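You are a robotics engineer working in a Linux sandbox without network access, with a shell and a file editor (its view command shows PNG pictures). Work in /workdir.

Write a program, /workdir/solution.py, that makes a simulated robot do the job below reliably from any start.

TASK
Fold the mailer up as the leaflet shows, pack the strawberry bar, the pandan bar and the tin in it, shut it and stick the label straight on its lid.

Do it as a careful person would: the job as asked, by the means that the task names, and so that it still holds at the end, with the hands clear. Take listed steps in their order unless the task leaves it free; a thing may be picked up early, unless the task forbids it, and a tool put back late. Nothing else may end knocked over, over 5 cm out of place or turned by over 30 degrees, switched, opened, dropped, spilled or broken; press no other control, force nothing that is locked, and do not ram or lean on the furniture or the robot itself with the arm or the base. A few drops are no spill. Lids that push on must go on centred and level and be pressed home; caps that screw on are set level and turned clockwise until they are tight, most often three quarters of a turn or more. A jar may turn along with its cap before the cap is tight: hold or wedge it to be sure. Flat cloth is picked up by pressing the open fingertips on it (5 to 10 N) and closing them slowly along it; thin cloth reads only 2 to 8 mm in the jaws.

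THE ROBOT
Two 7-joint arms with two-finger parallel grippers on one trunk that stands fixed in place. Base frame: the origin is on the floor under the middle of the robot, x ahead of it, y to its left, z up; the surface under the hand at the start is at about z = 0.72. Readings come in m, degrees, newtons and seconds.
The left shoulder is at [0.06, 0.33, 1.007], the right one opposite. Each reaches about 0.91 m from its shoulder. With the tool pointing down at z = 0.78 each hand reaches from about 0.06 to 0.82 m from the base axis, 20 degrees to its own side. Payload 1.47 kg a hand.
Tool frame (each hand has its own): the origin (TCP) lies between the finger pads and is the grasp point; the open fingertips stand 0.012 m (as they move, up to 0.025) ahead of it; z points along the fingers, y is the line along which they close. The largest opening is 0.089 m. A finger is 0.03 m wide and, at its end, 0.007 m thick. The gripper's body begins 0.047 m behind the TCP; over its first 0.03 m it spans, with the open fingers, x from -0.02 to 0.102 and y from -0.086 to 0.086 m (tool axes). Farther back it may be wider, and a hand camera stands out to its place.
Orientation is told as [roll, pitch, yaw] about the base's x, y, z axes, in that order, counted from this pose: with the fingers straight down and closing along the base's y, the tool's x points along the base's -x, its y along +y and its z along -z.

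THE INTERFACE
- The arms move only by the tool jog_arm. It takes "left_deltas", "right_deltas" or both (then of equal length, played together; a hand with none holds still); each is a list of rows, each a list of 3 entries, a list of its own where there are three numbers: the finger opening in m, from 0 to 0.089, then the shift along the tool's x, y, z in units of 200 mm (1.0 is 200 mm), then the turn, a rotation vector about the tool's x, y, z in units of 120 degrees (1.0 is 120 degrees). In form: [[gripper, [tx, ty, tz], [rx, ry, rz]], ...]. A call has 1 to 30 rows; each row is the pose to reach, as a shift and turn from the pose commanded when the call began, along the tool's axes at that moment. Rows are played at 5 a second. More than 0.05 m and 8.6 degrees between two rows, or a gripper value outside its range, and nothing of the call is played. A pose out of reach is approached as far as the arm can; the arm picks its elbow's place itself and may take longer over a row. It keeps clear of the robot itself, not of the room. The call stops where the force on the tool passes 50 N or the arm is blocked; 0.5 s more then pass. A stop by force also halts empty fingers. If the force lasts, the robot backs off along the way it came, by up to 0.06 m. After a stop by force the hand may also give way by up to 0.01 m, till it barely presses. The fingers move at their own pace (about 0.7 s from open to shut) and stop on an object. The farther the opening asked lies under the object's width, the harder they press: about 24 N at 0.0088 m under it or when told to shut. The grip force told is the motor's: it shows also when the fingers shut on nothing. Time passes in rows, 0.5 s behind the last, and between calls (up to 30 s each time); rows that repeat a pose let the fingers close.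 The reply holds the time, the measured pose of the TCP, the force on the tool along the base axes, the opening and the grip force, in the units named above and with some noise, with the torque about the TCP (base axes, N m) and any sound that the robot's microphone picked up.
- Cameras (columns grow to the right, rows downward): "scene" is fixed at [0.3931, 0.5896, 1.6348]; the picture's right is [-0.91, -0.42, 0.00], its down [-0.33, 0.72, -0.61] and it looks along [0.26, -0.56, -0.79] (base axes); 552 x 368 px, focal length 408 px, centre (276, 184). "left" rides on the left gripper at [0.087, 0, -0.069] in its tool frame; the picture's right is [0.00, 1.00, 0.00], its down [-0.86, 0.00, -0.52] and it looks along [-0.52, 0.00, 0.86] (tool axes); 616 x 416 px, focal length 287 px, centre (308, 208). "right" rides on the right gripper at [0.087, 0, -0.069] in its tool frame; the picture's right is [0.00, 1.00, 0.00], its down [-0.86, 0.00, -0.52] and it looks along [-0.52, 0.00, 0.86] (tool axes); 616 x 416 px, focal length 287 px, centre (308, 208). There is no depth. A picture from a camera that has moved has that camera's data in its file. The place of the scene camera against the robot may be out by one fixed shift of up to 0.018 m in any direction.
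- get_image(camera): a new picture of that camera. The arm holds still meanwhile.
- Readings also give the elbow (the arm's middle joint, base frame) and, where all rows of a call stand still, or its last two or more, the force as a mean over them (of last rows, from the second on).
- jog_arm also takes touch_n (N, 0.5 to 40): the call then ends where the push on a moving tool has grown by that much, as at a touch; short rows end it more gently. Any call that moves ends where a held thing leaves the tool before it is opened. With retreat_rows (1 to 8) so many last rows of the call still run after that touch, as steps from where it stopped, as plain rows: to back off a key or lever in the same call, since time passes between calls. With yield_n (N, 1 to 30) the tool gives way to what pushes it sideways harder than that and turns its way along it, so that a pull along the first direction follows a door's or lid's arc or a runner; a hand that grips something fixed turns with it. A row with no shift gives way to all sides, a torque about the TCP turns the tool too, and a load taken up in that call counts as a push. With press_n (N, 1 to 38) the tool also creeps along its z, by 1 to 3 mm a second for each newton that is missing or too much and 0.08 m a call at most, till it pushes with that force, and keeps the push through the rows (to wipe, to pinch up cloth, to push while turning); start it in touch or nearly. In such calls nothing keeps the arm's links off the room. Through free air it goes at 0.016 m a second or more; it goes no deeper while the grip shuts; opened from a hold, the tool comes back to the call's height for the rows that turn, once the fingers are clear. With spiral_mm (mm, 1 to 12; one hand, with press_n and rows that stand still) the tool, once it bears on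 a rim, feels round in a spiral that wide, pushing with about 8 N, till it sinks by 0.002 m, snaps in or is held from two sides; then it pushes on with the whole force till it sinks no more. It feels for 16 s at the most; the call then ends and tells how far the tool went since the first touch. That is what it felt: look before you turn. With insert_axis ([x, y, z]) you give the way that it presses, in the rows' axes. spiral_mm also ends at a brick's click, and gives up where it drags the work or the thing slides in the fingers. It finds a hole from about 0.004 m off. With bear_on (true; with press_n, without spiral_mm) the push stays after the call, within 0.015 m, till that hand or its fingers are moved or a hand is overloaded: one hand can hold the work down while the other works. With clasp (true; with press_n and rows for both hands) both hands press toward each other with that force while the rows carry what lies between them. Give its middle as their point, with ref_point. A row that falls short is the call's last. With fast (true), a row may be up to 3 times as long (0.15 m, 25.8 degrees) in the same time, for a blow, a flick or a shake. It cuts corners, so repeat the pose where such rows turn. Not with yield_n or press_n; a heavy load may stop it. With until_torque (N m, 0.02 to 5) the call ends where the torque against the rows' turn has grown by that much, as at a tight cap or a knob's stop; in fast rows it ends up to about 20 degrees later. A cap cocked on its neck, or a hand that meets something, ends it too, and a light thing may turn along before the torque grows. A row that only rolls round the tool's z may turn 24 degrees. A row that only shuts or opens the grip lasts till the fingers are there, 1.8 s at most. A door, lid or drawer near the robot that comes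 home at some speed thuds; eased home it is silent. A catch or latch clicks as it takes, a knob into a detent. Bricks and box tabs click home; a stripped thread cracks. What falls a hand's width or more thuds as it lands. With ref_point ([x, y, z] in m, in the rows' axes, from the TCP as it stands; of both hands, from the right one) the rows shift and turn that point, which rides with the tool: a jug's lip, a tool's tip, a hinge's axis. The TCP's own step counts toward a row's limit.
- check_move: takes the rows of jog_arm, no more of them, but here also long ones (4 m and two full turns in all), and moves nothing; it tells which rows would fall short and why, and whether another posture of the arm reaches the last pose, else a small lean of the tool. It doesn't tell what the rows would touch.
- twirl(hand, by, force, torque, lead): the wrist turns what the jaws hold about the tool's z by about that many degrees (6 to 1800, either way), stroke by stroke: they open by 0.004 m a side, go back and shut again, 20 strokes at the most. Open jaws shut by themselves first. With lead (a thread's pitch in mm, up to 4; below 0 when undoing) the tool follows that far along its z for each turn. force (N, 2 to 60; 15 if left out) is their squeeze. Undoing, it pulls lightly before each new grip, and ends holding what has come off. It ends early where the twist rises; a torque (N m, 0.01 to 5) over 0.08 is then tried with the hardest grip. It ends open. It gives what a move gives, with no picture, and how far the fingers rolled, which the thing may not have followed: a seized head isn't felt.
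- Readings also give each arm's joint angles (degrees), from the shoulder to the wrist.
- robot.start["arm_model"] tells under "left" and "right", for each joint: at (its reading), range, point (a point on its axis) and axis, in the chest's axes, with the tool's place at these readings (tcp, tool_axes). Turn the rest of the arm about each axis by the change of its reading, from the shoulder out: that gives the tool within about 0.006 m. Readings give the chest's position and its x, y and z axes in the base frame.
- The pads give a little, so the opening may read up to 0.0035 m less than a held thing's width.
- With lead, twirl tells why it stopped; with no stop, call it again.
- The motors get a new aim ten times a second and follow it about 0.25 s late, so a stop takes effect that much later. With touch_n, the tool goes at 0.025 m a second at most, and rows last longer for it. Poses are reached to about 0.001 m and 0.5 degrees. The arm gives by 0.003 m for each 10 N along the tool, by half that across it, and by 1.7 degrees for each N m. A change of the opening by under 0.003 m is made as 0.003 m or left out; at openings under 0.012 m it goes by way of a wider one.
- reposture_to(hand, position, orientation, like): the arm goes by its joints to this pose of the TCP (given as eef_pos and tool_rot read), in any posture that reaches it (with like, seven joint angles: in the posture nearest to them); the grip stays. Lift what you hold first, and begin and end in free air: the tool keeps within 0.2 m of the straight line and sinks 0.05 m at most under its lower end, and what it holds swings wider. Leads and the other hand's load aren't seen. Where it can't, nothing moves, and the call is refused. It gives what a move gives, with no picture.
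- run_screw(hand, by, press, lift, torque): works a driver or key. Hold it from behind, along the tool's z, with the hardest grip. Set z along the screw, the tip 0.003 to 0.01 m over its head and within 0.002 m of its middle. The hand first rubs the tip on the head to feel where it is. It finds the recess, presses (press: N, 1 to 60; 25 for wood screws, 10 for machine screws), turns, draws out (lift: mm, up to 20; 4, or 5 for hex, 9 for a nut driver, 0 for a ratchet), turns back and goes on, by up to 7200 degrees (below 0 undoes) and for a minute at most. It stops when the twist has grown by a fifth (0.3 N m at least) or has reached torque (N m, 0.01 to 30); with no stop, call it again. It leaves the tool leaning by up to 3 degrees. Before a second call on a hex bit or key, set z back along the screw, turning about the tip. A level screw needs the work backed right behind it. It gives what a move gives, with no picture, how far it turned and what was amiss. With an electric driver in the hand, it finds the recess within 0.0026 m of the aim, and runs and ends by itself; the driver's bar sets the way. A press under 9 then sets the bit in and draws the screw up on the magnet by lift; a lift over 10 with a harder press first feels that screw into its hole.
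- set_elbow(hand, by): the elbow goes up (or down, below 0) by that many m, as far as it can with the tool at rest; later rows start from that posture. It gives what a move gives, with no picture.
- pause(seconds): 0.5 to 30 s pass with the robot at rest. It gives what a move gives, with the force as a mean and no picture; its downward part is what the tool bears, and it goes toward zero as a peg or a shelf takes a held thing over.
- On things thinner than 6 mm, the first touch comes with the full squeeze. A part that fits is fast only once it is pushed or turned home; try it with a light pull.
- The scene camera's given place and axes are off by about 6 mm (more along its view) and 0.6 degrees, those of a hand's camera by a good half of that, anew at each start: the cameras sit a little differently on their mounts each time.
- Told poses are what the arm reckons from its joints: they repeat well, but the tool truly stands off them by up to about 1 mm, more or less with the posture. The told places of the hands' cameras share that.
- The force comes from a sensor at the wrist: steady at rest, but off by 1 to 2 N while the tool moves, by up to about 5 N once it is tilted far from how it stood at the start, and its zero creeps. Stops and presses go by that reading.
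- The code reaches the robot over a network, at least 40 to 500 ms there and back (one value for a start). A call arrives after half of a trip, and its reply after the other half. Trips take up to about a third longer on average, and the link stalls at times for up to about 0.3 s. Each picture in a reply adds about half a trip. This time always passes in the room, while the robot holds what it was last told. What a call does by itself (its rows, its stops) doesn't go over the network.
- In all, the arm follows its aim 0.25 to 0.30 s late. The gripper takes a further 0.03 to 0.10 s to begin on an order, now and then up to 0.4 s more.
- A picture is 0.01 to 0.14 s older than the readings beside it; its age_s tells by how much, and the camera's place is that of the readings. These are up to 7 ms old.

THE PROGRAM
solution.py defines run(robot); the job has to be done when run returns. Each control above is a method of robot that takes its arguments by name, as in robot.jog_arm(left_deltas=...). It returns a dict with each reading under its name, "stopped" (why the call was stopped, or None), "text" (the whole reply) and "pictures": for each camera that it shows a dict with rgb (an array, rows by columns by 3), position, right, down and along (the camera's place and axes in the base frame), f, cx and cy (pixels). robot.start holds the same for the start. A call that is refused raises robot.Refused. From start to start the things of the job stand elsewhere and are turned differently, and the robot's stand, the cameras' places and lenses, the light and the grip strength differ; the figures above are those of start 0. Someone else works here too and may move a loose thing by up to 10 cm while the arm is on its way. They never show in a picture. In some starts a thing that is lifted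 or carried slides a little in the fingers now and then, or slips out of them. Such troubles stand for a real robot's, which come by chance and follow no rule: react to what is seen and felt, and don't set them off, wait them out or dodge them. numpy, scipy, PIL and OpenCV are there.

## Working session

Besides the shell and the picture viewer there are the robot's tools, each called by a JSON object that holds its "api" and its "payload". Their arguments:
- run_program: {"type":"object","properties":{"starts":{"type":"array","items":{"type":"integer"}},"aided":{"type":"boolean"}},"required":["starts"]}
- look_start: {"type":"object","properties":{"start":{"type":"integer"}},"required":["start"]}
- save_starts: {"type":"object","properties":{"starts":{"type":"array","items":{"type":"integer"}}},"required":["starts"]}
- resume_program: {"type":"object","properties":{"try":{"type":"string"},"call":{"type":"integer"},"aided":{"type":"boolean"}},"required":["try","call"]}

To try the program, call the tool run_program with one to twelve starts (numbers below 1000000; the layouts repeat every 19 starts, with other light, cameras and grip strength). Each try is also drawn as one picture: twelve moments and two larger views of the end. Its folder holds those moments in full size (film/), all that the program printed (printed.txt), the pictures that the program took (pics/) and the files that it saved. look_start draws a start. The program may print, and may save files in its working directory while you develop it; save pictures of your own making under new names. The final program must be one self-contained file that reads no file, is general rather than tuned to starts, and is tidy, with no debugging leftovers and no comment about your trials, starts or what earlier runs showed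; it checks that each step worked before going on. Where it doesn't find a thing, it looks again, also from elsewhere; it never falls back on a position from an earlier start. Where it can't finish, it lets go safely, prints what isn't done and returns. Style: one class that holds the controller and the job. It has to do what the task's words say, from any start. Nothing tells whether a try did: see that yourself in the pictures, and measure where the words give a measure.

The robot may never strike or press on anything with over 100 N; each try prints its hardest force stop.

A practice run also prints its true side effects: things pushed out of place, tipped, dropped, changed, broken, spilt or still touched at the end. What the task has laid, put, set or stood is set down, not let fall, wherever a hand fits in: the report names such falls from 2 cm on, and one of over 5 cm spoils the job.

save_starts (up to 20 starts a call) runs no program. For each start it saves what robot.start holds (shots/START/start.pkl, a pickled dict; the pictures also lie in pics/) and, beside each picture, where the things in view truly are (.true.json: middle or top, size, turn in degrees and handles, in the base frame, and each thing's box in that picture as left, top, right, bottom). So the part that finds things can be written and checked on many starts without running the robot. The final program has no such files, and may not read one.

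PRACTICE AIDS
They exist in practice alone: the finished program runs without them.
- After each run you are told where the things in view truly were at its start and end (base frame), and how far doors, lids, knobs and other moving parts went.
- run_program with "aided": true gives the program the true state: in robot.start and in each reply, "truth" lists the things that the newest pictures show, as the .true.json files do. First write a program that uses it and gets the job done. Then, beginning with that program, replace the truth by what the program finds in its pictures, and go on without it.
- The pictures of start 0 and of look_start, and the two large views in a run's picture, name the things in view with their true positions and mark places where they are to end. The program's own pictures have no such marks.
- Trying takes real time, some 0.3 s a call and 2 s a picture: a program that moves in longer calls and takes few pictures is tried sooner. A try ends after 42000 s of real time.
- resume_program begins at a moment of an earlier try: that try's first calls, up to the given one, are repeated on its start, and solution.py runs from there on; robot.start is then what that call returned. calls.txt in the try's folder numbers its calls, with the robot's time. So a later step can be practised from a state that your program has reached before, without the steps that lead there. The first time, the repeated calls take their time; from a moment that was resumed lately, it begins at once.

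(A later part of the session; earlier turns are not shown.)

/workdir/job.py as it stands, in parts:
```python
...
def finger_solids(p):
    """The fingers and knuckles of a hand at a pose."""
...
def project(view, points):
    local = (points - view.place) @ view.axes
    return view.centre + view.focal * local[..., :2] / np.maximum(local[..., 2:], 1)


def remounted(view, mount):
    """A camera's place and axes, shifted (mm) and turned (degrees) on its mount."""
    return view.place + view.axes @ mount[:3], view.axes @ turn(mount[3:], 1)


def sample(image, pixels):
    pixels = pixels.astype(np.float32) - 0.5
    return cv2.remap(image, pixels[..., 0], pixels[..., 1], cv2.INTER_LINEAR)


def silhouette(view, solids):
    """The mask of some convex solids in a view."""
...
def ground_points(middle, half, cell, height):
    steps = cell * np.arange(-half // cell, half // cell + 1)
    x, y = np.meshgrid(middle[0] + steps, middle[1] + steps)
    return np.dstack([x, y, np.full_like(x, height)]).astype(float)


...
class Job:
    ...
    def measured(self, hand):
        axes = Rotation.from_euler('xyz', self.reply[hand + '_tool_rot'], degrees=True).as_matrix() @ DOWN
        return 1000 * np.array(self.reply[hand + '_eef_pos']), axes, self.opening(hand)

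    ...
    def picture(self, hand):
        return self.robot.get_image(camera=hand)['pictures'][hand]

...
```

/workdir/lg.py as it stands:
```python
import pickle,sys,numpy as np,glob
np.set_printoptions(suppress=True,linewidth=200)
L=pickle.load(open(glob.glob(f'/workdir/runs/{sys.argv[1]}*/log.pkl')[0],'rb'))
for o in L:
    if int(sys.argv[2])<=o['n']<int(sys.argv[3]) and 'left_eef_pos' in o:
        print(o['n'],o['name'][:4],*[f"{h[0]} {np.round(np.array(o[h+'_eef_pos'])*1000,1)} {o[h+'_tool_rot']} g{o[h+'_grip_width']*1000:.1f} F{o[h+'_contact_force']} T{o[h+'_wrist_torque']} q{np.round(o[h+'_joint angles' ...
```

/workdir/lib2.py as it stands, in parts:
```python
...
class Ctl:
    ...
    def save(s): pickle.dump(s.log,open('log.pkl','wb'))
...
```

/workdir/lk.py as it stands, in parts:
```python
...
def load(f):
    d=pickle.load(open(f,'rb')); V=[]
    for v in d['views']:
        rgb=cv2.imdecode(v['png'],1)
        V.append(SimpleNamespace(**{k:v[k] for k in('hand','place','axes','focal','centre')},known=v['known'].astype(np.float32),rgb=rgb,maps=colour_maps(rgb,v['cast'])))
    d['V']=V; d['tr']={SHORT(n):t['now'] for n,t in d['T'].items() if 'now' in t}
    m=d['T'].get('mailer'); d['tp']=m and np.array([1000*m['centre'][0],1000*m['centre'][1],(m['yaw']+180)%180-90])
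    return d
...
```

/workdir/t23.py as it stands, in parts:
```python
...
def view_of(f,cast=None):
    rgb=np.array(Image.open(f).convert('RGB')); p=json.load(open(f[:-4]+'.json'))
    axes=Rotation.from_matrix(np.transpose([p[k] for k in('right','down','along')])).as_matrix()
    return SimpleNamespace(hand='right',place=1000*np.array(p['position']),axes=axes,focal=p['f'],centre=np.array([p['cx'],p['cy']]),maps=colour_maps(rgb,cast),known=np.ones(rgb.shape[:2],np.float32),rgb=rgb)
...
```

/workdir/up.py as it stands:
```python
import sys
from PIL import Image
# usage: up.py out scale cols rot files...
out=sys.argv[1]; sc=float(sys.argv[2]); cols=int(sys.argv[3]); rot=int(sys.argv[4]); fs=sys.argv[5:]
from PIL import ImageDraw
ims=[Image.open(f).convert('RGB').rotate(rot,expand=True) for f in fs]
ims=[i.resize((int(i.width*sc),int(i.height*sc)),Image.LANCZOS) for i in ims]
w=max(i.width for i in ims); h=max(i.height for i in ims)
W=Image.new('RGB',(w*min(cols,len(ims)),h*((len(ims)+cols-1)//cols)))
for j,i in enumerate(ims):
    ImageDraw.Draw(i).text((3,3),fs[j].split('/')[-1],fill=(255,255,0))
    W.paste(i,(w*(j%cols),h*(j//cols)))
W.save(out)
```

{"api": "run_program", "payload": {"starts": [46,54], "aided": true}}

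```text
start 46: the program ran to its end; ended at 1309 s after 698 calls; force stops 1, the hardest at 58 N; side effects: none; picture: runs/070_start46/film.png
truly, at the start (base frame, m): mailer middle [0.415, 0.062, 0.721], turned -90.0 degrees; strawberry bar middle [0.591, -0.286, 0.735], turned 170.0 degrees; mailer inside top [0.419, 0.062, 0.723], turned -90.0 degrees; pandan bar middle [0.58, -0.359, 0.735], turned 173.0 degrees; tin middle [0.479, -0.305, 0.738], turned 172.0 degrees; label middle [0.549, 0.342, 0.795], turned -88.0 degrees; mailer back wall middle [0.509, 0.061, 0.721], turned to -0.0 degrees (shut 90.0, open 0.0); mailer left back ear middle [0.508, 0.177, 0.721], turned to 0.0 degrees (shut 90.0, open 0.0); mailer left outer wall middle [0.415, 0.193, 0.721], turned to -0.0 degrees (shut 90.0, open 0.0); mailer lid middle [0.601, 0.061, 0.721], turned to -0.0 degrees (shut 90.0, open 0.0); mailer left lid wing middle [0.601, 0.171, 0.721], turned to 0.0 degrees (shut 90.0, open 0.0); mailer left wall top middle [0.416, 0.234, 0.721], turned to 0.0 degrees (shut 90.0, open 0.0); mailer right back ear middle [0.507, -0.054, 0.721], turned to 0.0 degrees (shut 90.0, open 0.0); mailer front wall middle [0.321, 0.062, 0.721], turned to 0.0 degrees (shut 90.0, open 0.0); mailer left front ear middle [0.323, 0.178, 0.721], turned to -0.0 degrees (shut 90.0, open 0.0); mailer left inner wall middle [0.416, 0.274, 0.721], turned to 0.0 degrees (shut 90.0, open 0.0)
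truly, at the end (base frame, m): label middle [0.449, -0.043, 0.796], turned -98.0 degrees; label feeder middle [0.586, 0.343, 0.757], turned -88.0 degrees; sample board middle [0.547, -0.31, 0.723], turned 172.0 degrees; mailer right wall top middle [0.436, -0.116, 0.796], turned to 93.5 degrees (shut 90.0, open 0.0); mailer right outer wall middle [0.435, -0.119, 0.759], turned to 89.7 degrees (shut 90.0, open 0.0); mailer right lid wing middle [0.439, -0.108, 0.766], turned to 90.5 degrees (shut 90.0, open 0.0); mailer right inner wall middle [0.436, -0.112, 0.759], turned to 85.9 degrees (shut 90.0, open 0.0); mailer left wall top middle [0.462, 0.063, 0.796], turned to 91.3 degrees (shut 90.0, open 0.0)
truly, parts that move: mailer back wall turns from 90 (shut) to 0 (open) degrees: -0 at the start, -0 to 161.1 on the way, 90.9 at the end; mailer left back ear turns from 90 (shut) to 0 (open) degrees: 0 at the start, -73.5 to 152.2 on the way, 89.5 at the end; mailer left outer wall turns from 90 (shut) to 0 (open) degrees: -0 at the start, -0 to 90.3 on the way, 89.6 at the end; mailer lid turns from 90 (shut) to 0 (open) degrees: -0 at the start, -1.1 to 91.5 on the way, 91.5 at the end; mailer left lid wing turns from 90 (shut) to 0 (open) degrees: 0 at the start, 0 to 154.5 on the way, 90.5 at the end; mailer left wall top turns from 90 (shut) to 0 (open) degrees: 0 at the start, -0.2 to 98.1 on the way, 91.3 at the end; mailer right back ear turns from 90 (shut) to 0 (open) degrees: 0 at the start, -73.5 to 153.8 on the way, 89.5 at the end; mailer front wall turns from 90 (shut) to 0 (open) degrees: 0 at the start, 0 to 159.3 on the way, 89.4 at the end
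survey 0.90 0.97 [414.5  63.   -0.4   4.3   1.4  -4.1   0.2   0.3   0.3   3.1  -2.3   3.5
  -0.2   0.2  -0.4]
edge 232 board [ 544. -307.  170.] 0.77
label [550.7 342.6   1.8] 0.71 0.67
room back 1 [414.  63.  -0.] -> [402.  46.  12.] cost 0.9
look@62 s0.95 err [0.1 1.  0.3] 
look@94 s0.90 err [0.1 1.5 0.4] back=33(33)
look@119 s0.93 err [-0.1  1.3 -0. ] back=96(97) lid=3(1) tuck=-3(-0) Lbe=-37(-38) Rbe=-39(-38)
room front -1 [408.  50.   9.] -> [450.  46.   4.] cost 1.3
look@143 s0.93 err [ 0.2  0.6 -0.2] 
look@181 s0.93 err [-0.2  0.8  0. ] front=35(36)
look@206 s0.94 err [-0.2  1.6 -0.1] front=93(93) Lfe=-31(-32) Rfe=-32(-32)
room side -1 [453.  50.   7.] -> [438.  82.   0.] cost 1.4
look@221 s0.91 err [-0.4  0.9  0.1] 
look@254 s0.91 err [0.5 1.5 0. ] Rbe=81(80) Rfe=80(81)
  !290 heard: click, click
look@308 s0.92 err [0.8 1.1 0. ] Ro=90(90) Rtop=90(94) Ri=90(86)
room side 1 [438.  83.   0.] -> [450. -38.   0.] cost 0.9
look@323 s0.94 err [-0.5  1.2 -0.1] 
look@352 s0.96 err [-0.6  1.1 -0.1] Lbe=80(80) Lfe=80(85)
  !386 heard: click, click
look@405 s0.98 err [-0.7  1.6 -0. ] Lo=90(90) Ltop=90(91) Li=90(88)
room pack 1 [451. -36.  -0.] -> [450.  22.  -8.] cost 1.3
look@420 s0.99 err [0.2 0.7 0. ] 
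look@456 s0.99 err [0.3 1.4 0. ] 
Trying again: the tin is not in the mailer.
  !468 stopped in row 5 (right hand): the force on the tool passed its limit at 58 N (the readings are from after the stop); the commanded pose is now the me
STOP: F 0.6 -0.2 0.3 g 66/0 |  | 449 20 1 -98.0 t0
Trying again: the right arm was stopped on its way.
tin [ 24. -49.  15.] 1 t0; str [ 4. 56. 12.] -1 t0; pan [ 4.  3. 12.] 0 t0
look@539 s0.99 err [0.2 1.4 0. ] 
room shut -1 [449.  21.  -8.] -> [450. -26.  -8.] cost 0.9
look@554 s0.99 err [-0.3  0.6 -0.1] 
look@575 s0.90 err [-1.5  0.7 -0.1] Lw=91(91)
look@596 s0.98 err [-0.4  0.9 -0.3] Rw=90(90)
look@635 s0.97 err [-0.1  1.6 -0.3] lid=87(92) tuck=88(88)
label [548.5 340.8   1.9] 0.72 0.59
label pinch g 0.4 [ 1.  0. 85.] -88.0 t0
label up g 0.4 [-37.   3. 186.] -94.0 t54
label laid g 0.4 [  3. -18.  87.] -98.0 t1
label free g 30.0 [  3. -17.  76.] -98.0 t2
label dabbed g 30.0 [  3. -17.  76.] -98.0 t2

start 54: the program ran to its end; ended at 1463 s after 707 calls; force stops 0; side effects: none; picture: runs/070_start54/film.png
truly, at the start (base frame, m): mailer middle [0.56, 0.016, 0.721], turned -87.0 degrees; strawberry bar middle [0.701, -0.198, 0.735], turned -91.0 degrees; mailer inside top [0.564, 0.016, 0.723], turned -87.0 degrees; pandan bar middle [0.775, -0.197, 0.735], turned -88.0 degrees; tin middle [0.737, -0.306, 0.738], turned -89.0 degrees; label middle [0.691, 0.333, 0.795], turned -120.0 degrees; mailer left front ear middle [0.462, 0.126, 0.721], turned to -0.0 degrees (shut 90.0, open 0.0); mailer left inner wall middle [0.549, 0.227, 0.721], turned to 0.0 degrees (shut 90.0, open 0.0); mailer left wall top middle [0.551, 0.187, 0.721], turned to 0.0 degrees (shut 90.0, open 0.0); mailer left outer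 wall middle [0.553, 0.147, 0.721], turned to -0.0 degrees (shut 90.0, open 0.0); mailer right front ear middle [0.474, -0.104, 0.721], turned to -0.0 degrees (shut 90.0, open 0.0); mailer front wall middle [0.467, 0.011, 0.721], turned to 0.0 degrees (shut 90.0, open 0.0); mailer left back ear middle [0.647, 0.136, 0.721], turned to 0.0 degrees (shut 90.0, open 0.0); mailer right inner wall middle [0.572, -0.196, 0.721], turned to 0.0 degrees (shut 90.0, open 0.0); mailer right wall top middle [0.57, -0.156, 0.721], turned to 0.0 degrees (shut 90.0, open 0.0); mailer right outer wall middle [0.568, -0.115, 0.721], turned to -0.0 degrees (shut 90.0, open 0.0)
truly, at the end (base frame, m): label middle [0.473, -0.04, 0.796], turned -98.0 degrees; mailer right wall top middle [0.46, -0.113, 0.796], turned to 92.3 degrees (shut 90.0, open 0.0); mailer right outer wall middle [0.46, -0.117, 0.759], turned to 89.6 degrees (shut 90.0, open 0.0); mailer right lid wing middle [0.464, -0.105, 0.766], turned to 90.4 degrees (shut 90.0, open 0.0); mailer right inner wall middle [0.461, -0.109, 0.759], turned to 87.2 degrees (shut 90.0, open 0.0); mailer left wall top middle [0.487, 0.065, 0.796], turned to 91.0 degrees (shut 90.0, open 0.0)
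truly, parts that move: mailer left front ear turns from 90 (shut) to 0 (open) degrees: -0 at the start, -58 to 153.9 on the way, 89.5 at the end; mailer left inner wall turns from 90 (shut) to 0 (open) degrees: 0 at the start, -0.1 to 109.5 on the way, 88.5 at the end; mailer left wall top turns from 90 (shut) to 0 (open) degrees: 0 at the start, -0.4 to 92.1 on the way, 91 at the end; mailer left outer wall turns from 90 (shut) to 0 (open) degrees: -0 at the start, -0 to 90.3 on the way, 89.6 at the end; mailer right front ear turns from 90 (shut) to 0 (open) degrees: -0 at the start, -58 to 159 on the way, 89.5 at the end; mailer front wall turns from 90 (shut) to 0 (open) degrees: 0 at the start, 0 to 156.8 on the way, 89.4 at the end; mailer left back ear turns from 90 (shut) to 0 (open) degrees: 0 at the start, -72.2 to 153 on the way, 89.5 at the end; mailer right inner wall turns from 90 (shut) to 0 (open) degrees: 0 at the start, 0 to 107.4 on the way, 87.2 at the end
survey 0.88 0.95 [559.3  16.4   3.    3.1  -5.6  -5.    0.    0.    0.2  -3.4   1.8  -9.9
   0.2   0.2  -0. ]
edge 381 board [ 729. -239.   90.] 0.72
label [691.1 333.6 -31.1] 0.75 0.71
room back 1 [559.  16.   3.] -> [426.  34.  12.] cost 1.3
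look@59 s0.87 err [-2.1  0.8  0. ] 
look@89 s0.86 err [-1.7  0.9  0.3] back=35(34)
look@113 s0.88 err [-2.   0.1 -0.1] back=95(96) lid=4(1) tuck=-3(0) Lbe=-33(-37) Rbe=-38(-37)
room front -1 [447.  33.  11.] -> [546.  22.   0.] cost 1.6
look@136 s0.94 err [-1.2  0.3  0.1] 
room front -1 [527.  25.   3.] -> [546.  22.   0.] cost 1.6
look@160 s0.93 err [-1.1  0.  -0. ] 
look@198 s0.93 err [-1.2  0.1  0.3] front=34(36)
look@222 s0.95 err [-1.1  0.2  0.2] front=92(92) Lfe=-27(-27) Rfe=-27(-27)
room side 1 [549.  25.   3.] -> [462. -38.   0.] cost 0.9
look@237 s0.94 err [-0.3  0.8  0. ] 
look@266 s0.96 err [-1.2  0.9  0. ] Lbe=81(80) Lfe=80(81)
  !302 heard: click, click
look@320 s0.95 err [-1.2  1.2 -0. ] Lo=90(90) Ltop=90(91) Li=90(88)
room side -1 [461. -37.  -0.] -> [462.  34.   0.] cost 0.9
look@335 s0.94 err [-0.9  1.4 -0.1] Lbe=83(90)
look@363 s0.95 err [-0.6  1.2 -0.1] Lbe=83(90) Rbe=83(81) Lfe=83(90) Rfe=80(84)
  !397 heard: click, click
look@418 s0.98 err [-1.3  0.4 -0. ] Lbe=83(90) Lfe=83(90) Ro=90(90) Rtop=90(92) Ri=90(87)
  !433 refused right it found no way there; nothing moved
tin [ 23. -50.  15.] -6 t0; str [ 0. 55. 12.] -1 t0; pan [ 3.  3. 12.] 0 t0
look@507 s0.97 err [-1.1  0.3 -0. ] Lbe=83(90) Rbe=83(90) Lfe=83(90)
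room shut -1 [465.  34.  -0.] -> [474. -26.  -8.] cost 1.2
look@522 s0.99 err [-1.   0.5 -0.4] 
look@543 s0.98 err [-1.1  0.3 -0.7] Lw=93(91)
look@564 s0.99 err [-1.3  1.1  0.1] Lbe=83(90) Lfe=83(90) Rw=92(90)
look@604 s1.00 err [-0.8  1.3  0.3] lid=82(92) tuck=93(88) Lfe=83(90)
look@644 s0.99 err [-1.1  0.6  0.3] lid=87(92) tuck=90(88)
label [688.7 333.2 -30.3] 0.77 0.84
label pinch g 0.3 [ 3.  0. 85.] -120.0 t0
label up g 0.3 [-38.   5. 185.] -126.0 t54
label laid g 0.3 [  4. -17.  86.] -98.0 t1
label free g 30.1 [  3. -17.  76.] -98.0 t2
label dabbed g 30.1 [  3. -17.  76.] -98.0 t2
```

View /workdir/runs/070_start46/film.png

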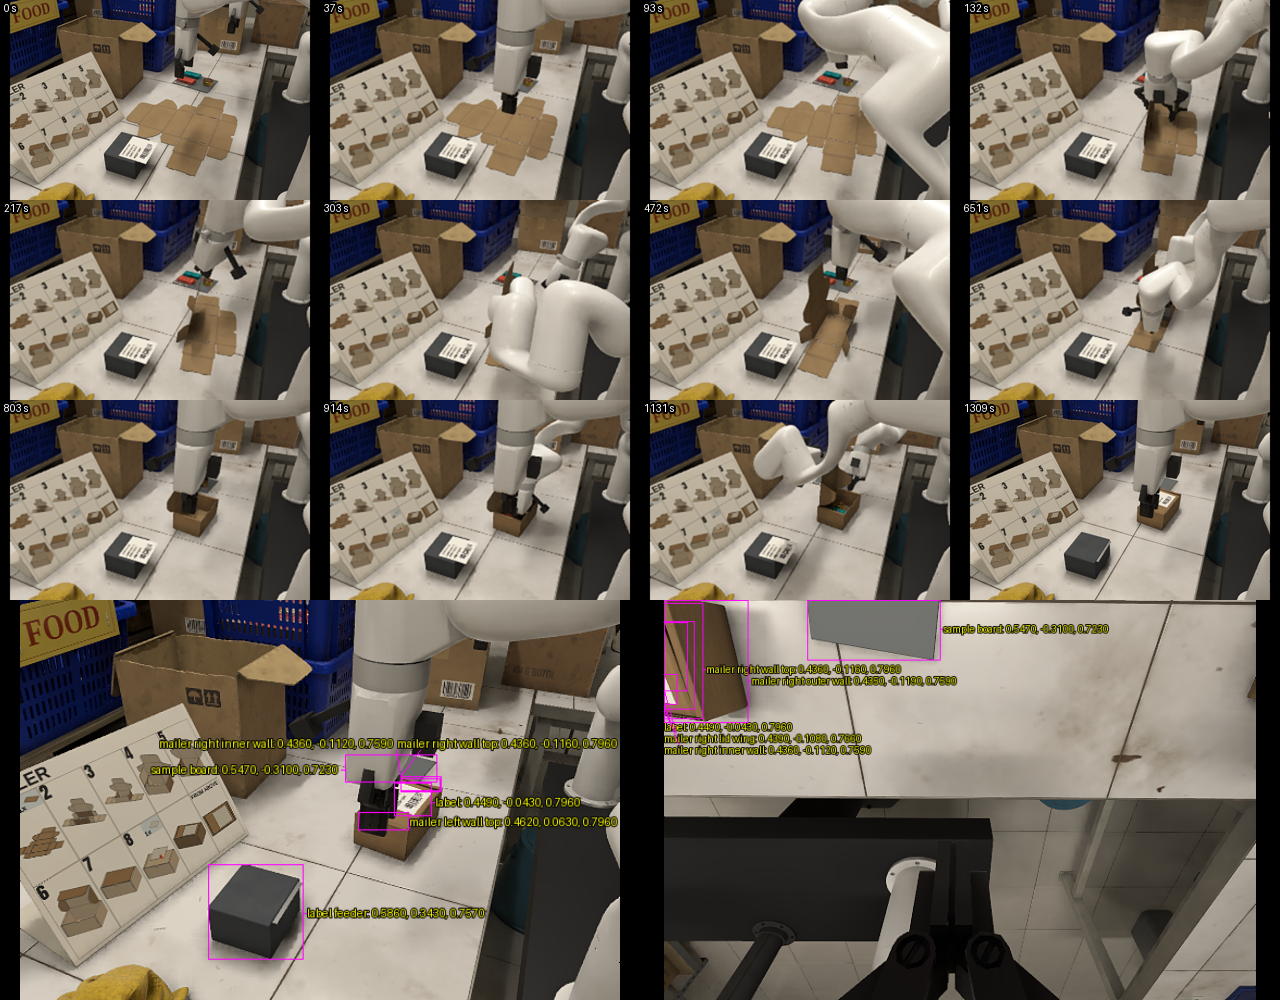

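```bash
cd /workdir; sed -n '/== tin/,/== bar1/p;/== lid/,/== peel/p' runs/070_start46/trace.txt | cut -c1-170; sed -n '/== back @/,/== front2/p;/== lid/,/== peel/p' runs/070_start54/trace.txt | cut -c1-170
```

```text
== tin @405 t=753
405 room pack 1 [451. -36.  -0.] -> [450.  22.  -8.] cost 1.3
look@420 s0.99 err [0.2 0.7 0. ] 
420 room pack 1 [449.  22.  -8.] -> [449.  22.  -8.] cost 0.4
424 spot tin [ 480. -303.   -0.] 0.64 0.92 err [0.6 1.5]: F 0.3 0.0 0.4 g 0/20 |  | 449 21 1 -98.0 t0
428 spot tin [ 501. -285.    4.] 0.68 0.85 err [-0.7 -0.7]: F 0.6 0.0 0.1 g 76/0 | back=89 | 449 21 1 -98.0 t0
432 grip: F 0.4 -0.2 0.2 g 52/18 |  | 449 21 1 -98.0 t0
433 lifted: F 0.2 0.2 -0.4 g 52/18 |  | 449 21 1 -98.0 t0
437 low: F 0.2 -0.2 0.0 g 52/18 | Li=88 Ltop=91
438 down 0.1: F 0.2 0.1 0.5 g 52/18 | 
440 pushed: F 0.7 -0.0 0.2 g 58/0 | 
447 spot tin [468. -33.  -1.] 0.11 0.73 err [ 1.6 -0.7]: F 0.5 0.2 0.1 g 0/22 | 
450 spot tin [468. -31.  -1.] 0.09 0.65 err [1.9 1.2]: F 0.0 -0.1 0.1 g 0/22 | 
look@456 s0.99 err [0.3 1.4 0. ] 
460 spot tin [456. -20.   0.] 0.08 0.08 err [-10.3  11.7]: F 0.4 0.1 0.4 g 0/23 | 
463 spot tin [468. -32.  -0.] 0.65 0.65 err [ 2.  -0.3]: F 0.0 -0.2 0.3 g 0/22 | 
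== bar1 @463 t=857
== lid @596 t=1115
606 tuck 96: F -0.3 -0.7 -0.6 g 3/25 | Rw=90 tuck=95
609 tuck rest: F 0.2 -1.2 -0.5 g 50/0 | tuck=53
614 112: F -1.1 0.8 3.8 g 81/2 | lid=4 tuck=106
618 60: F -2.6 -0.0 4.6 g 49/3 | lid=57 tuck=112
619 73: F 3.0 0.4 1.8 g 68/2 | lid=70 tuck=104
620 86: F 0.2 -0.2 2.2 g 72/1 | lid=84 tuck=95
621 90: F -0.1 0.6 1.3 g 72/0 | lid=88 tuck=92
624 pressed z 73.4: F -1.0 -2.0 8.8 g 0/22 | lid=92 tuck=88
look@635 s0.97 err [-0.1  1.6 -0.3] lid=87(92) tuck=88(88)
== peel @635 t=1200
== back @40 t=60
40 room back 1 [559.  16.   3.] -> [426.  34.  12.] cost 1.3
50 dragged: F 8.2 1.5 17.7 g 0/23 |  | 451 32 2 -79.0 t0
look@59 s0.87 err [-2.1  0.8  0. ] 
59 room back 1 [446.  34.  11.] -> [446.  34.  11.] cost 1.1
72 edge [-0.4 -0.1 -0. ]: F 8.8 6.6 5.0 g 89/1 | 
74 scooped: F 7.3 3.2 0.4 g 89/0 | back=2
77 back up: F 1.8 -0.5 0.3 g 89/0 | back=86 Lw=3 lid=8
look@89 s0.86 err [-1.7  0.9  0.3] back=35(34)
== back2 @89 t=164
89 room back 1 [445.  34.  11.] -> [445.  34.  11.] cost 1.0
101 166: F 3.7 2.6 9.8 g 0/22 | back=161 Lbe=-72 lid=1 Rbe=-72 | 3 -2 1 -79.0 t0
look@113 s0.88 err [-2.   0.1 -0.1] back=95(96) lid=4(1) tuck=-3(0) Lbe=-33(-37) Rbe=-38(-37)
== front @113 t=222
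113 room front -1 [447.  33.  11.] -> [546.  22.   0.] cost 1.6
127 dragged: F -4.8 0.7 12.1 g 0/23 | Lbe=-37 Lw=1 Rbe=-37 | 527 25 2 -86.0 t0
look@136 s0.94 err [-1.2  0.3  0.1] 
136 room front -1 [527.  25.   3.] -> [546.  22.   0.] cost 1.6
151 dragged: F -6.4 1.2 15.0 g 0/23 |  | 543 23 1 -89.0 t0
look@160 s0.93 err [-1.1  0.  -0. ] 
181 edge [ 0.4 -0.   0.4]: F -7.9 -4.5 2.0 g 89/0 | back=90
183 scooped: F -4.6 0.7 -0.3 g 89/0 | front=5
185 front up: F -2.4 -0.6 0.3 g 22/1 | front=88
look@198 s0.93 err [-1.2  0.1  0.3] front=34(36)
== front2 @198 t=397
== lid @564 t=1172
574 tuck 96: F -0.0 2.5 -0.4 g 3/25 | Rw=90 tuck=95
577 tuck rest: F 0.7 0.9 -0.4 g 50/0 | 
582 112: F -0.3 -0.4 3.4 g 81/2 | lid=4 tuck=105
586 60: F -1.1 0.8 4.0 g 47/4 | lid=57 tuck=113
587 73: F 1.8 1.7 1.7 g 68/1 | lid=69 tuck=105
588 86: F 1.0 0.7 2.6 g 72/1 | lid=83 tuck=96
589 90: F 0.9 0.8 2.1 g 72/2 | lid=87 tuck=93
593 pressed z 73.7: F 0.7 0.8 0.9 g 0/23 | lid=92 tuck=88
look@604 s1.00 err [-0.8  1.3  0.3] lid=82(92) tuck=93(88) Lfe=83(90)
614 tuck 96: F 1.0 0.4 -0.1 g 0/23 | 
617 tuck rest: F 1.0 0.5 -0.2 g 50/0 | back=91
622 112: F 0.7 0.9 0.4 g 80/0 | 
626 60: F 1.0 0.9 0.3 g 49/0 | 
627 73: F 1.1 1.1 0.5 g 68/0 | 
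628 86: F 1.1 1.0 0.2 g 72/0 | 
629 90: F 0.9 0.8 0.4 g 72/0 | 
633 pressed z 73.4: F 1.2 1.0 1.1 g 0/22 | 
look@644 s0.99 err [-1.1  0.6  0.3] lid=87(92) tuck=90(88)
== peel @644 t=1348
```

```bash
cd /workdir && sed -n '/== bar1/,/== wing1/p' runs/070_start46/trace.txt | cut -c1-150; python3 lg.py 070_start46 464 470 | cut -c1-330; cat > pn.py <<'E'
import sys,pickle,glob,json,os
# pn.py RUN n...: picture files of get_image calls n
d=glob.glob(f'/workdir/runs/{sys.argv[1]}*')[0]; L=[o['n'] for o in pickle.load(open(d+'/log.pkl','rb')) if o['name']=='get_image']
F=sorted(f for f in glob.glob(d+'/pics/*.png') if not os.path.basename(f).startswith('000'))
F.sort(key=lambda f:int(os.path.basename(f).split('_')[0]))
if len(L)!=len(F): print('#',len(L),len(F),file=sys.stderr)
print(*[F[len(F)-len(L)+L.index(min(L,key=lambda k:abs(k-int(n))))] for n in sys.argv[2:]])
E
python3 up.py v/a.png 0.8 2 0 $(python3 pn.py 070_start46 447 450 460 463 466 469)
```

```text
== bar1 @463 t=857
466 spot str [ 592. -284.  170.] 0.88 1.00 err [0.7 2. ]: F 0.0 0.2 0.4 g 0/22 |  | 449 20 1 -98.0 t0
468 STOP: F 0.6 -0.2 0.3 g 66/0 |  | 449 20 1 -98.0 t0
476 spot str [539. 111. 162.] 0.03 0.00 err [-51.7 397.4]: F 0.2 0.1 0.1 g 0/20 | 
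479 spot str [539. 111. 162.] 0.03 0.00 err [-51.7 397.4]: F 0.0 0.0 0.3 g 0/20 | 
482 spot str [ 591. -287.  168.] 0.63 1.00 err [-0.4 -0.9]: F 0.1 0.2 0.3 g 0/20 |  | 449 20 1 -98.0 t0
486 spot str [ 593. -287.  169.] 0.94 0.52 err [ 1.9 -0.6]: F 0.3 -0.1 0.3 g 66/0 |  | 449 20 1 -98.0 t0
490 grip: F 0.2 -0.1 0.4 g 42/18 |  | 449 20 1 -98.0 t0
491 lifted: F 0.3 0.1 -0.1 g 42/18 |  | 449 20 1 -98.0 t0
496 slip [0.2 0.4 0. ] 0.89 true centre [ 1.5 -0.1 -0.2] t0: F 0.3 -0.1 -0.1 g 42/18 | 
497 low: F 0.2 0.2 -0.4 g 42/18 | 
498 down 0.8: F 0.4 0.2 0.8 g 42/18 | 
500 pushed: F -0.2 -0.3 0.1 g 48/0 | 
507 spot str [462.  74. 172.] 0.81 0.92 err [1.5 2.2]: F 0.0 0.0 0.3 g 0/22 | 
== bar2 @507 t=929
510 spot pan [ 580. -359.  172.] 0.92 1.00 err [-0.5  0.4]: F 0.1 -0.3 0.1 g 0/21 |  | 449 20 1 -98.0 t0
514 spot pan [ 582. -360.  173.] 0.91 0.51 err [ 2.4 -0.6]: F 0.2 -0.4 0.5 g 66/0 |  | 449 20 1 -98.0 t0
518 grip: F 0.1 -0.2 0.4 g 42/19 |  | 449 20 1 -98.0 t0
519 lifted: F 0.2 0.1 -0.1 g 42/19 |  | 449 20 1 -98.0 t0
524 slip [ 0.5  0.9 -0.3] 0.82 true centre [ 2.1 -0.   0.1] t0: F 0.2 0.0 0.1 g 42/18 | 
525 low: F 0.2 0.0 0.0 g 42/18 | 
526 down 6.5: F 0.2 -0.6 1.7 g 42/18 | 
533 spot pan [454.  24. 172.] 0.84 0.73 err [0.7 2.3]: F 0.1 0.3 0.3 g 0/23 | 
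look@539 s0.99 err [0.2 1.4 0. ] 
539 room shut -1 [449.  21.  -8.] -> [450. -26.  -8.] cost 0.9
look@554 s0.99 err [-0.3  0.6 -0.1] 
554 room shut -1 [450. -26.  -8.] -> [450. -26.  -8.] cost 0.1
== wing1 @554 t=1011
464 repo l [ 379.6  399.9 1049.5] [0.0, 0.1, 179.9] g0.0 F[0.4, -0.4, -0.1] T[0.06, 0.05, 0.01] q[-11 -30  -1 131   0  79 -12] r [ 502.9 -338.  1027.7] [7.7, 2.0, -14.8] g0.0 F[0.1, 0.1, 0.5] T[-0.02, 0.03, 0.01] q[ 100  -66  -65  110  -52   98 -124]
465 paus l [ 379.6  399.7 1049.5] [0.0, 0.1, 179.9] g0.0 F[0.2, -0.3, 0.1] T[0.04, 0.03, 0.0] q[-11 -30  -1 131   0  79 -12] r [ 502.8 -338.  1027.6] [7.7, 1.9, -14.8] g0.0 F[0.0, 0.2, 0.4] T[-0.05, 0.01, 0.01] q[ 100  -66  -65  110  -52   98 -124]
467 repo l [ 379.9  399.6 1049.5] [0.0, 0.1, 179.9] g0.0 F[0.1, -0.4, 0.0] T[0.06, 0.01, 0.0] q[-11 -30  -1 131   0  79 -12] r [ 612.8 -287.2 1009.4] [0.1, -3.0, 169.9] g0.0 F[0.3, 0.1, 0.5] T[-0.02, 0.04, 0.01] q[ 4 18  0 86  1 79 14]
468 jog_ l [ 379.8  399.7 1049.3] [0.0, 0.1, 179.9] g0.0 F[0.3, -0.4, 0.1] T[0.07, 0.03, 0.0] q[-11 -30  -1 131   0  79 -12] r [ 613.9 -287.5  892.6] [0.1, -2.7, 169.9] g66.0 F[0.6, -0.2, 0.3] T[0.02, 0.1, 0.01] q[  4  22   0 100   1  61  14]
```

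View /workdir/v/a.png

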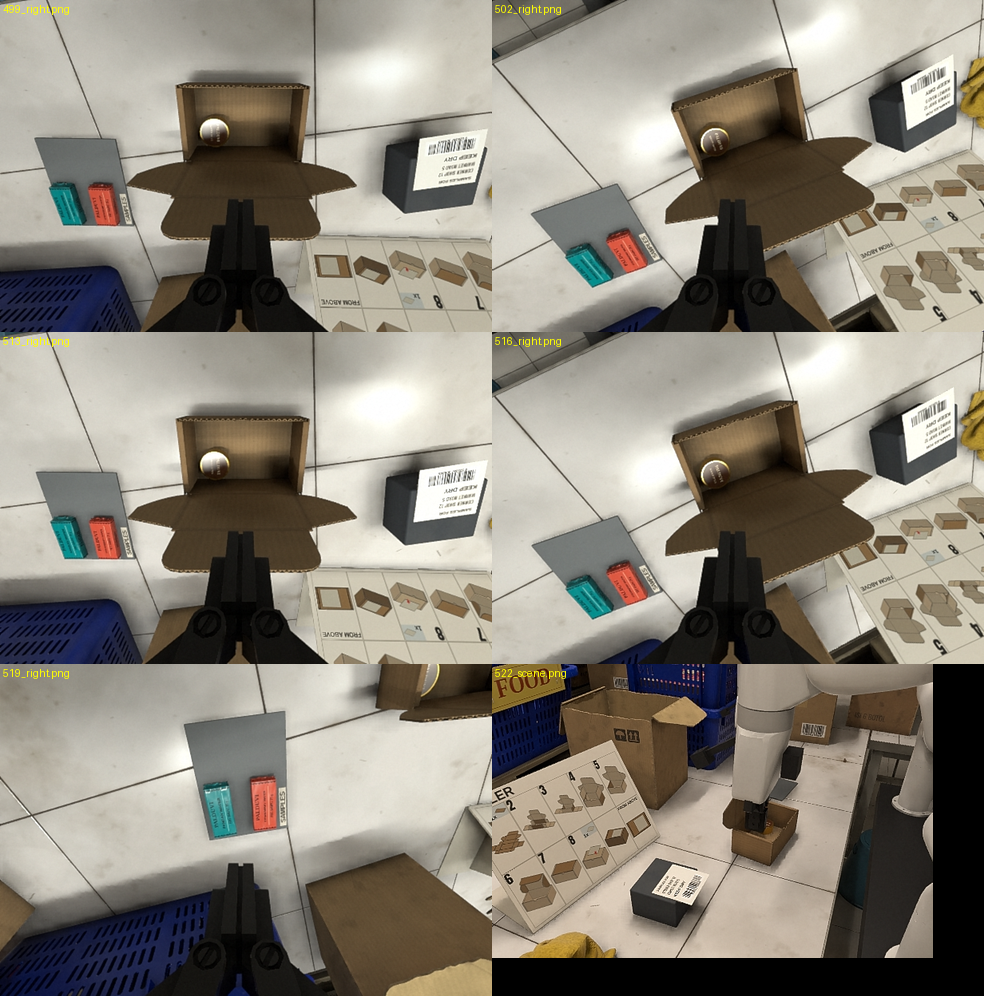

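```bash
cd /workdir && cat > t25.py <<'E'
exec(open('/workdir/t23.py').read().split("if __name__")[0])
import os
def find_ring(view, points, radius):
    pixels = project(view, points)
    image = cv2.GaussianBlur(np.log(sample(view.maps['light'], pixels) + 0.08), (0, 0), 0.8)
    down, across = np.gradient(image)
    edge = (across + 1j * down) ** 2 / (across ** 2 + down ** 2 + K ** 2) * sample(view.known, pixels)
    offset = (np.arange(-30, 31) + 1j * np.arange(-30, 31)[:, None])
    kernel = np.exp(2j * np.angle(offset) - ((np.abs(offset) - radius) / W) ** 2)
    score = sum(cv2.filter2D(part(edge), -1, part(kernel)) for part in (np.real, np.imag)) / np.abs(kernel).sum()
    return score
def pics(run):
    d=glob.glob(f'/workdir/runs/{run}*')[0]; L=pickle.load(open(d+'/log.pkl','rb')); G=[o for o in L if o['name']=='get_image']
    F=sorted((f for f in glob.glob(d+'/pics/*.png') if not os.path.basename(f).startswith('000')),key=lambda f:int(os.path.basename(f).split('_')[0]))
    return d,L,list(zip(G,F[len(F)-len(G):]))
if __name__=='__main__':
  K,W,R=map(float,sys.argv[1:4])
  for run in ('069_start52','070_start46','070_start54'):
    d,L,P=pics(run); st=pickle.load(open(d+'/state_tin.pkl','rb')); out=[]
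    for o,f in P:
        t=[t for t in o['truth'] if t['name']=='tin']
        if 'right' not in f or not t or o['n']<st['n'] or len(out)>13: continue
        c=1000*np.array(t[0]['centre']); J=Job.__new__(Job); J.reply=[k for k in L if k['n']<o['n'] and 'right_eef_pos' in k][-1]
        v=view_of(f,st['cast']['right']); v.place,v.axes=remounted(v,st['mount']['right']); v.known-=cv2.dilate(silhouette(v,finger_solids(J.measured('right'))),np.ones((19,19)))
        pts=ground_points(c,200,1,c[2]+12.5); s=find_ring(v,pts,R); far=np.linalg.norm(pts[...,:2]-c[:2],axis=2)>15
        i=np.argmax(np.where(far,-1,s)); e=pts.reshape(-1,3)[i,:2]-c[:2]
        out.append(f"{o['n']}:{s.flat[i]:.2f}/{s[far].max():.2f}({e[0]:.0f},{e[1]:.0f})")
    print(run,*out)
E
python3 t25.py 0.03 2 25; python3 t25.py 0.02 2.5 24.5; cat > t26.py <<'E'
exec(open('/workdir/t25.py').read().split("if __name__")[0])
for run,n in (('070_start46',466),('069_start52',662)):
    d,L,P=pics(run); o,f=min(P,key=lambda p:abs(p[0]['n']-n)); st=pickle.load(open(d+'/state_tin.pkl','rb'))
    v=view_of(f,st['cast']['right']); v.place,v.axes=remounted(v,st['mount']['right'])
    pts=ground_points((750,-250),300,2,720); rgb=sample(v.rgb.astype(np.float32),project(v,pts)); blue=(rgb[...,2]>2*rgb[...,1]+8)
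    print(run,'edge',st['edge'],[(int(pts[j,0,1]),int(pts[j,np.argmax(blue[j]),0])) for j in range(0,300,25) if blue[j].any()])
E
python3 t26.py
```

```text
069_start52 544:0.00/0.27(4,-12) 548:0.73/0.37(-2,0) 552:0.63/0.32(0,-1) 575:0.57/0.31(-1,-1) 578:0.00/0.26(-10,-11) 582:0.09/0.31(11,3) 592:0.24/0.36(2,-3) 603:0.63/0.39(-2,-2) 606:0.00/0.25(0,-8) 610:0.62/0.42(-1,0) 613:0.61/0.40(-1,-2) 616:0.75/0.38(1,0) 619:0.58/0.38(-1,-1) 622:0.61/0.41(-1,-2)
070_start46 405:0.77/0.35(0,1) 420:0.68/0.37(-1,1) 424:0.82/0.29(0,1) 428:0.73/0.29(0,-1) 447:0.65/0.40(0,0) 450:0.59/0.33(0,0) 456:0.70/0.47(2,3) 460:0.63/0.40(0,0) 463:0.59/0.32(0,0) 466:0.24/0.27(1,3) 476:0.62/0.40(0,0) 479:0.58/0.33(0,0) 482:0.72/0.44(1,3) 486:0.01/0.18(12,9)
070_start54 418:0.00/0.28(-3,11) 422:0.69/0.37(-2,0) 426:0.65/0.37(0,0) 447:0.72/0.30(-1,-1) 450:0.00/0.31(-15,0) 454:0.00/0.24(-9,-12) 464:0.33/0.31(-1,-1) 475:0.73/0.34(-1,-1) 478:0.00/0.25(-4,0) 482:0.00/0.48(-8,-1) 492:0.27/0.29(-1,-1) 501:0.74/0.37(-1,-1) 507:0.76/0.38(0,2) 522:0.79/0.39(0,2)
069_start52 544:0.00/0.30(11,-9) 548:0.77/0.44(-2,0) 552:0.62/0.35(1,-1) 575:0.53/0.33(-3,-1) 578:0.00/0.27(0,7) 582:0.10/0.34(12,2) 592:0.24/0.38(1,-4) 603:0.60/0.41(-2,-2) 606:0.00/0.27(-9,12) 610:0.58/0.44(-2,-1) 613:0.60/0.41(0,-3) 616:0.77/0.42(1,0) 619:0.54/0.40(-2,-1) 622:0.60/0.42(-1,-2)
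070_start46 405:0.77/0.37(-1,1) 420:0.72/0.37(-1,1) 424:0.76/0.31(0,1) 428:0.76/0.31(-1,0) 447:0.60/0.45(-1,0) 450:0.58/0.38(1,-1) 456:0.71/0.49(2,2) 460:0.58/0.46(0,0) 463:0.58/0.34(1,-1) 466:0.23/0.32(1,4) 476:0.58/0.48(-1,0) 479:0.57/0.35(1,-1) 482:0.75/0.45(1,3) 486:0.01/0.17(12,9)
070_start54 418:0.00/0.29(-2,10) 422:0.73/0.43(-2,0) 426:0.66/0.38(0,0) 447:0.68/0.29(-2,-1) 450:0.00/0.31(12,7) 454:0.00/0.23(-9,-12) 464:0.33/0.31(0,-2) 475:0.68/0.35(-2,-1) 478:0.00/0.26(4,-4) 482:0.00/0.48(1,9) 492:0.25/0.29(-2,-1) 501:0.69/0.39(-2,-1) 507:0.77/0.40(0,1) 522:0.80/0.42(0,2)Traceback (most recent call last):
  File "/workdir/t26.py", line 1, in <module>
    exec(open('/workdir/t25.py').read().split("if __name__")[0])
    ~~~~^^^^^^^^^^^^^^^^^^^^^^^^^^^^^^^^^^^^^^^^^^^^^^^^^^^^^^^^
  File "<string>", line 1
    exec(open('/workdir/t23.py').read().split("
                                              ^
SyntaxError: unterminated string literal (detected at line 1)
```

```bash
cd /workdir && python3 - <<'E'
s=open('t25.py').read(); t=open('t23.py').read().split("if __name__")[0]
open('vl.py','w').write(t+'import os\n'+s[s.index('def pics'):s.index("if __name__=='__main__'")])
s=open('t26.py').read().split('\n',1)[1]; open('t26.py','w').write("exec(open('/workdir/vl.py').read())\n"+s)
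E
python3 t26.py
```

```text
070_start46 edge 232.4977180720374 [(-550, 772), (-500, 768), (-450, 770)]
069_start52 edge 383.1417679781904 [(-550, 946), (-500, 958), (-450, 930), (-400, 950), (-350, 928), (-300, 934)]
```

```bash
cd /workdir && python3 lg.py 070_start54 44 52 | sed 's/ T\[[^]]*\]//g; s/ q\[[^]]*\]//g' | cut -c1-200; python3 lg.py 070_start54 117 129 | sed 's/ T\[[^]]*\]//g; s/ q\[[^]]*\]//g' | cut -c1-200; grep -h -A2 "room \(back\|front\)" runs/070_start46/trace.txt | cut -c1-120
```

```text
44 jog_ l [558.2 176.8 750.6] [-16.3, -20.8, -30.8] g0.0 F[0.1, 0.3, 1.1] r [ 574.1 -143.3  756.9] [16.2, -20.8, 36.9] g0.0 F[0.5, 0.0, -0.2]
45 jog_ l [557.9 177.  749.7] [-16.1, -21.5, -30.9] g0.0 F[2.3, 0.2, 11.7] r [ 574.  -143.7  757.2] [16.2, -20.8, 36.9] g0.0 F[0.4, -0.1, 0.0]
46 jog_ l [557.8 176.9 750.5] [-16.1, -21.5, -30.9] g0.0 F[0.2, 0.2, 2.1] r [ 574.1 -144.   751. ] [16.2, -20.8, 36.9] g0.0 F[0.7, 0.2, 1.2]
47 jog_ l [557.7 176.8 749.5] [-16.0, -21.4, -30.9] g0.0 F[1.5, -0.1, 14.2] r [ 573.9 -144.   751. ] [16.2, -20.8, 36.9] g0.0 F[0.9, 0.3, 1.1]
48 jog_ l [557.7 176.8 749.5] [-16.0, -21.5, -30.9] g0.0 F[1.9, -0.2, 13.8] r [ 573.7 -144.2  750. ] [15.9, -21.4, 37.0] g0.0 F[1.2, 0.6, 13.0]
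49 jog_ l [403.  192.3 749.8] [-16.4, -21.8, -21.6] g0.0 F[7.8, 0.4, 17.3] r [ 468.7 -123.6  750. ] [15.7, -21.4, 45.7] g0.0 F[6.7, -1.3, 14.0]
50 jog_ l [399.3 192.4 749.7] [-16.3, -21.8, -21.5] g0.0 F[8.2, 1.5, 17.7] r [ 466.4 -122.7  749.9] [15.6, -21.3, 45.6] g0.0 F[7.2, -3.5, 14.2]
51 jog_ l [399.6 192.4 755.6] [-16.6, -20.5, -21.7] g0.0 F[0.4, 0.5, -0.2] r [ 465.4 -121.6  756.3] [16.5, -20.6, 45.6] g0.0 F[0.5, 0.1, -0.2]
117 jog_ l [423.2 191.7 750.9] [-16.5, -20.8, -22.9] g0.0 F[0.1, 0.1, 1.4] r [ 484.  -123.1  756.9] [16.5, -20.8, 44.6] g0.0 F[0.7, 0.5, 0.0]
118 jog_ l [423.1 191.8 749.9] [-16.4, -21.1, -22.9] g0.0 F[1.4, 0.0, 9.0] r [ 483.9 -123.1  756.9] [16.5, -20.8, 44.6] g0.0 F[0.6, 0.3, -0.1]
119 jog_ l [423.  191.8 749.8] [-16.4, -21.3, -23.0] g0.0 F[2.5, -0.8, 11.3] r [ 483.9 -123.2  756.9] [16.5, -20.8, 44.6] g0.0 F[0.5, 0.3, 0.0]
120 jog_ l [423.  191.8 749.8] [-16.4, -21.3, -22.9] g0.0 F[2.4, -0.7, 11.3] r [ 483.9 -123.2  756.9] [16.5, -20.8, 44.6] g0.0 F[0.7, 0.0, 0.0]
121 jog_ l [423.  191.8 749.7] [-16.4, -21.2, -22.9] g0.0 F[0.3, 0.3, 13.2] r [ 483.8 -123.3  756.9] [16.5, -20.9, 44.6] g0.0 F[0.7, 0.1, 0.1]
122 jog_ l [423.  191.8 750.4] [-16.5, -21.2, -22.9] g0.0 F[0.1, -0.1, 2.9] r [ 484.1 -123.3  750.8] [16.5, -20.8, 44.6] g0.0 F[0.7, 0.2, 1.3]
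123 jog_ l [423.1 191.7 749.7] [-16.4, -20.9, -23.0] g0.0 F[0.7, 0.3, 12.1] r [ 484.  -123.4  750.9] [16.5, -20.9, 44.6] g0.0 F[0.7, 0.3, 1.0]
124 jog_ l [423.1 191.7 749.8] [-16.4, -20.9, -23.0] g0.0 F[0.8, 0.1, 11.9] r [ 483.6 -123.8  750. ] [16.4, -21.4, 44.7] g0.0 F[2.6, 2.2, 11.3]
125 jog_ l [423.1 191.7 749.8] [-16.4, -20.9, -23.0] g0.0 F[0.8, 0.2, 11.8] r [ 483.6 -123.7  749.9] [16.3, -21.4, 44.6] g0.0 F[2.7, 0.9, 12.1]
126 jog_ l [548.9 182.7 749.6] [-16.4, -20.5, -33.9] g0.0 F[-5.5, 0.8, 11.4] r [ 548.  -138.1  749.6] [16.5, -20.7, 34.0] g0.0 F[-5.9, 0.8, 14.7]
127 jog_ l [553.  182.1 749.6] [-16.3, -20.5, -33.8] g0.0 F[-4.8, 0.7, 12.1] r [ 552.8 -138.6  749.8] [16.5, -20.7, 33.9] g0.0 F[-6.2, -0.4, 14.1]
128 jog_ l [552.9 182.3 755.3] [-16.2, -20.6, -33.8] g0.0 F[0.4, 0.0, 0.0] r [ 552.6 -138.9  756.6] [16.2, -20.7, 33.9] g0.0 F[0.8, -0.1, -0.2]
39 room back 1 [414.  63.  -0.] -> [402.  46.  12.] cost 0.9
53 dragged: F 4.0 2.0 10.9 g 0/23 |  | 407 50 2 -81.0 t0
look@62 s0.95 err [0.1 1.  0.3] 
62 room back 1 [407.  51.   9.] -> [407.  51.   9.] cost 0.1
77 edge [-1.3 -0.4  0.4]: F 8.5 6.2 3.7 g 89/0 | 
79 scooped: F 5.7 2.8 -0.2 g 89/0 | 
--
94 room back 1 [406.  50.   9.] -> [406.  50.   9.] cost 0.1
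107 166: F 2.4 3.9 11.3 g 0/23 | back=161 Lbe=-74 Lw=1 lid=1 Rbe=-74
look@119 s0.93 err [-0.1  1.3 -0. ] back=96(97) lid=3(1) tuck=-3(-0) Lbe=-37(-38) Rbe=-39(-38)
--
119 room front -1 [408.  50.   9.] -> [450.  46.   4.] cost 1.3
134 dragged: F -8.6 4.7 17.8 g 0/23 | Lbe=-38 Rbe=-38 | 445 46 2 -85.0 t0
look@143 s0.93 err [ 0.2  0.6 -0.2] 
143 room front -1 [445.  47.   5.] -> [445.  47.   5.] cost 0.5
164 edge [ 0.4 -0.   0.4]: F -7.4 -4.0 1.7 g 89/1 | back=94
166 scooped: F -5.4 0.8 -0.5 g 89/1 | front=5
--
181 room front -1 [446.  48.   5.] -> [446.  48.   5.] cost 0.5
194 166: F -0.2 -0.0 9.3 g 0/22 | front=159 Lfe=-67 Rfe=-67 | 7 0 1 -83.0 t0
look@206 s0.94 err [-0.2  1.6 -0.1] front=93(93) Lfe=-31(-32) Rfe=-32(-32)
```

```bash
cd /workdir && grep -rn "LABEL_Y *=\|LABEL_Y, FEEDER" old --include=*.py | cut -c1-200 | head; grep -rn -i "label" old/*.py | grep -v "def \|rep(" | cut -c1-220 | head -20; ls old
```

```text
old/shape.py:125:LABEL_Y = -18.
old/c9/shape.py:145:LABEL, LABEL_Y, FEEDER_HEIGHT = box(-46, 46, -50, 50), -18., 75.4
old/eye.py:37:            'label': ramp(cv2.morphologyEx(light, cv2.MORPH_CLOSE, np.ones((5, 5))), 0.3, 0.9),
old/pack.py:155:    # ---- label
old/pack.py:158:        """Scoop up the label's free left corner, pinch it and peel the rest off the feeder."""
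old/pack.py:160:        at = lambda *how, **more: up(on_label(*how, **more), height)
old/pack.py:173:        """Drape the label on the lid; the right hand pins it while the left one draws its finger out."""
old/pack.py:175:        at = lambda *how, **more: shifted(on_label(*how, **more), [0, LABEL_Y, 77.5])
old/pack.py:177:        pin = pose([30, LABEL_Y - 33, 78], tool(-90, 8, -20))
old/pack.py:198:            spot = pose([30.7 * x, LABEL_Y + 33.3 * y, 77], tool(-90))
old/shape.py:125:LABEL_Y = -18.
old/shape.py:129:    """The lower finger under the label's near left corner, bent up; the label lies about the origin."""
old/st.py:33:    t=c.T['label']; c.set_frame((1000*t['centre'][0],1000*t['centre'][1],(t['yaw']+180)%180-90))
old/st.py:35:    t=c.T['label']; L=c.to_frame((1000*np.array(t['centre']),np.eye(3),0))[0]; fd=c.T.get('label feeder')
old/st.py:40:    lab(c); c.peel_label(76)
old/st.py:42:    at(c,1); c.lay_label()
old/st.py:59:        t=c.T.get('label' if side>0 else 'sample board')
c9
core.py
dev.py
eye.py
fold.py
pack.py
shape.py
st.py
```

View /workdir/start0/pics/000_scene.png

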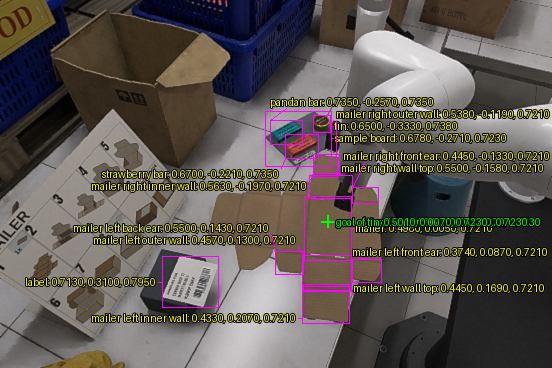

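```bash
cd /workdir && F=$(python3 pn.py 070_start46 632 635); echo $F; ls runs/070_start46/pics/*.png | head -14 | xargs -n1 basename | tr '\n' ' '; python3 - $F <<'E'
import sys,glob
from PIL import Image
a=Image.open(sys.argv[1]).crop((180,60,440,260)).rotate(180).resize((650,500),Image.LANCZOS)
fs=sorted(glob.glob('/workdir/runs/070_start46/pics/0*_left.png'))
b=Image.open(fs[4]).rotate(180).resize((740,500),Image.LANCZOS)
W=Image.new('RGB',(1390,500)); W.paste(a,(0,0)); W.paste(b,(650,0)); W.save('v/a.png')
E
ls v pics | head -60 | tr '\n' ' '
```

```text
/workdir/runs/070_start46/pics/691_left.png /workdir/runs/070_start46/pics/694_right.png
000_left.png 000_right.png 000_scene.png 009_left.png 012_left.png 016_left.png 019_left.png 023_left.png 031_right.png 034_right.png 038_right.png 042_right.png 045_right.png 073_left.png pics:  v: a.png b.png c.png left0.png m0.png m18.png m9.png right0.png scene0.png 
```

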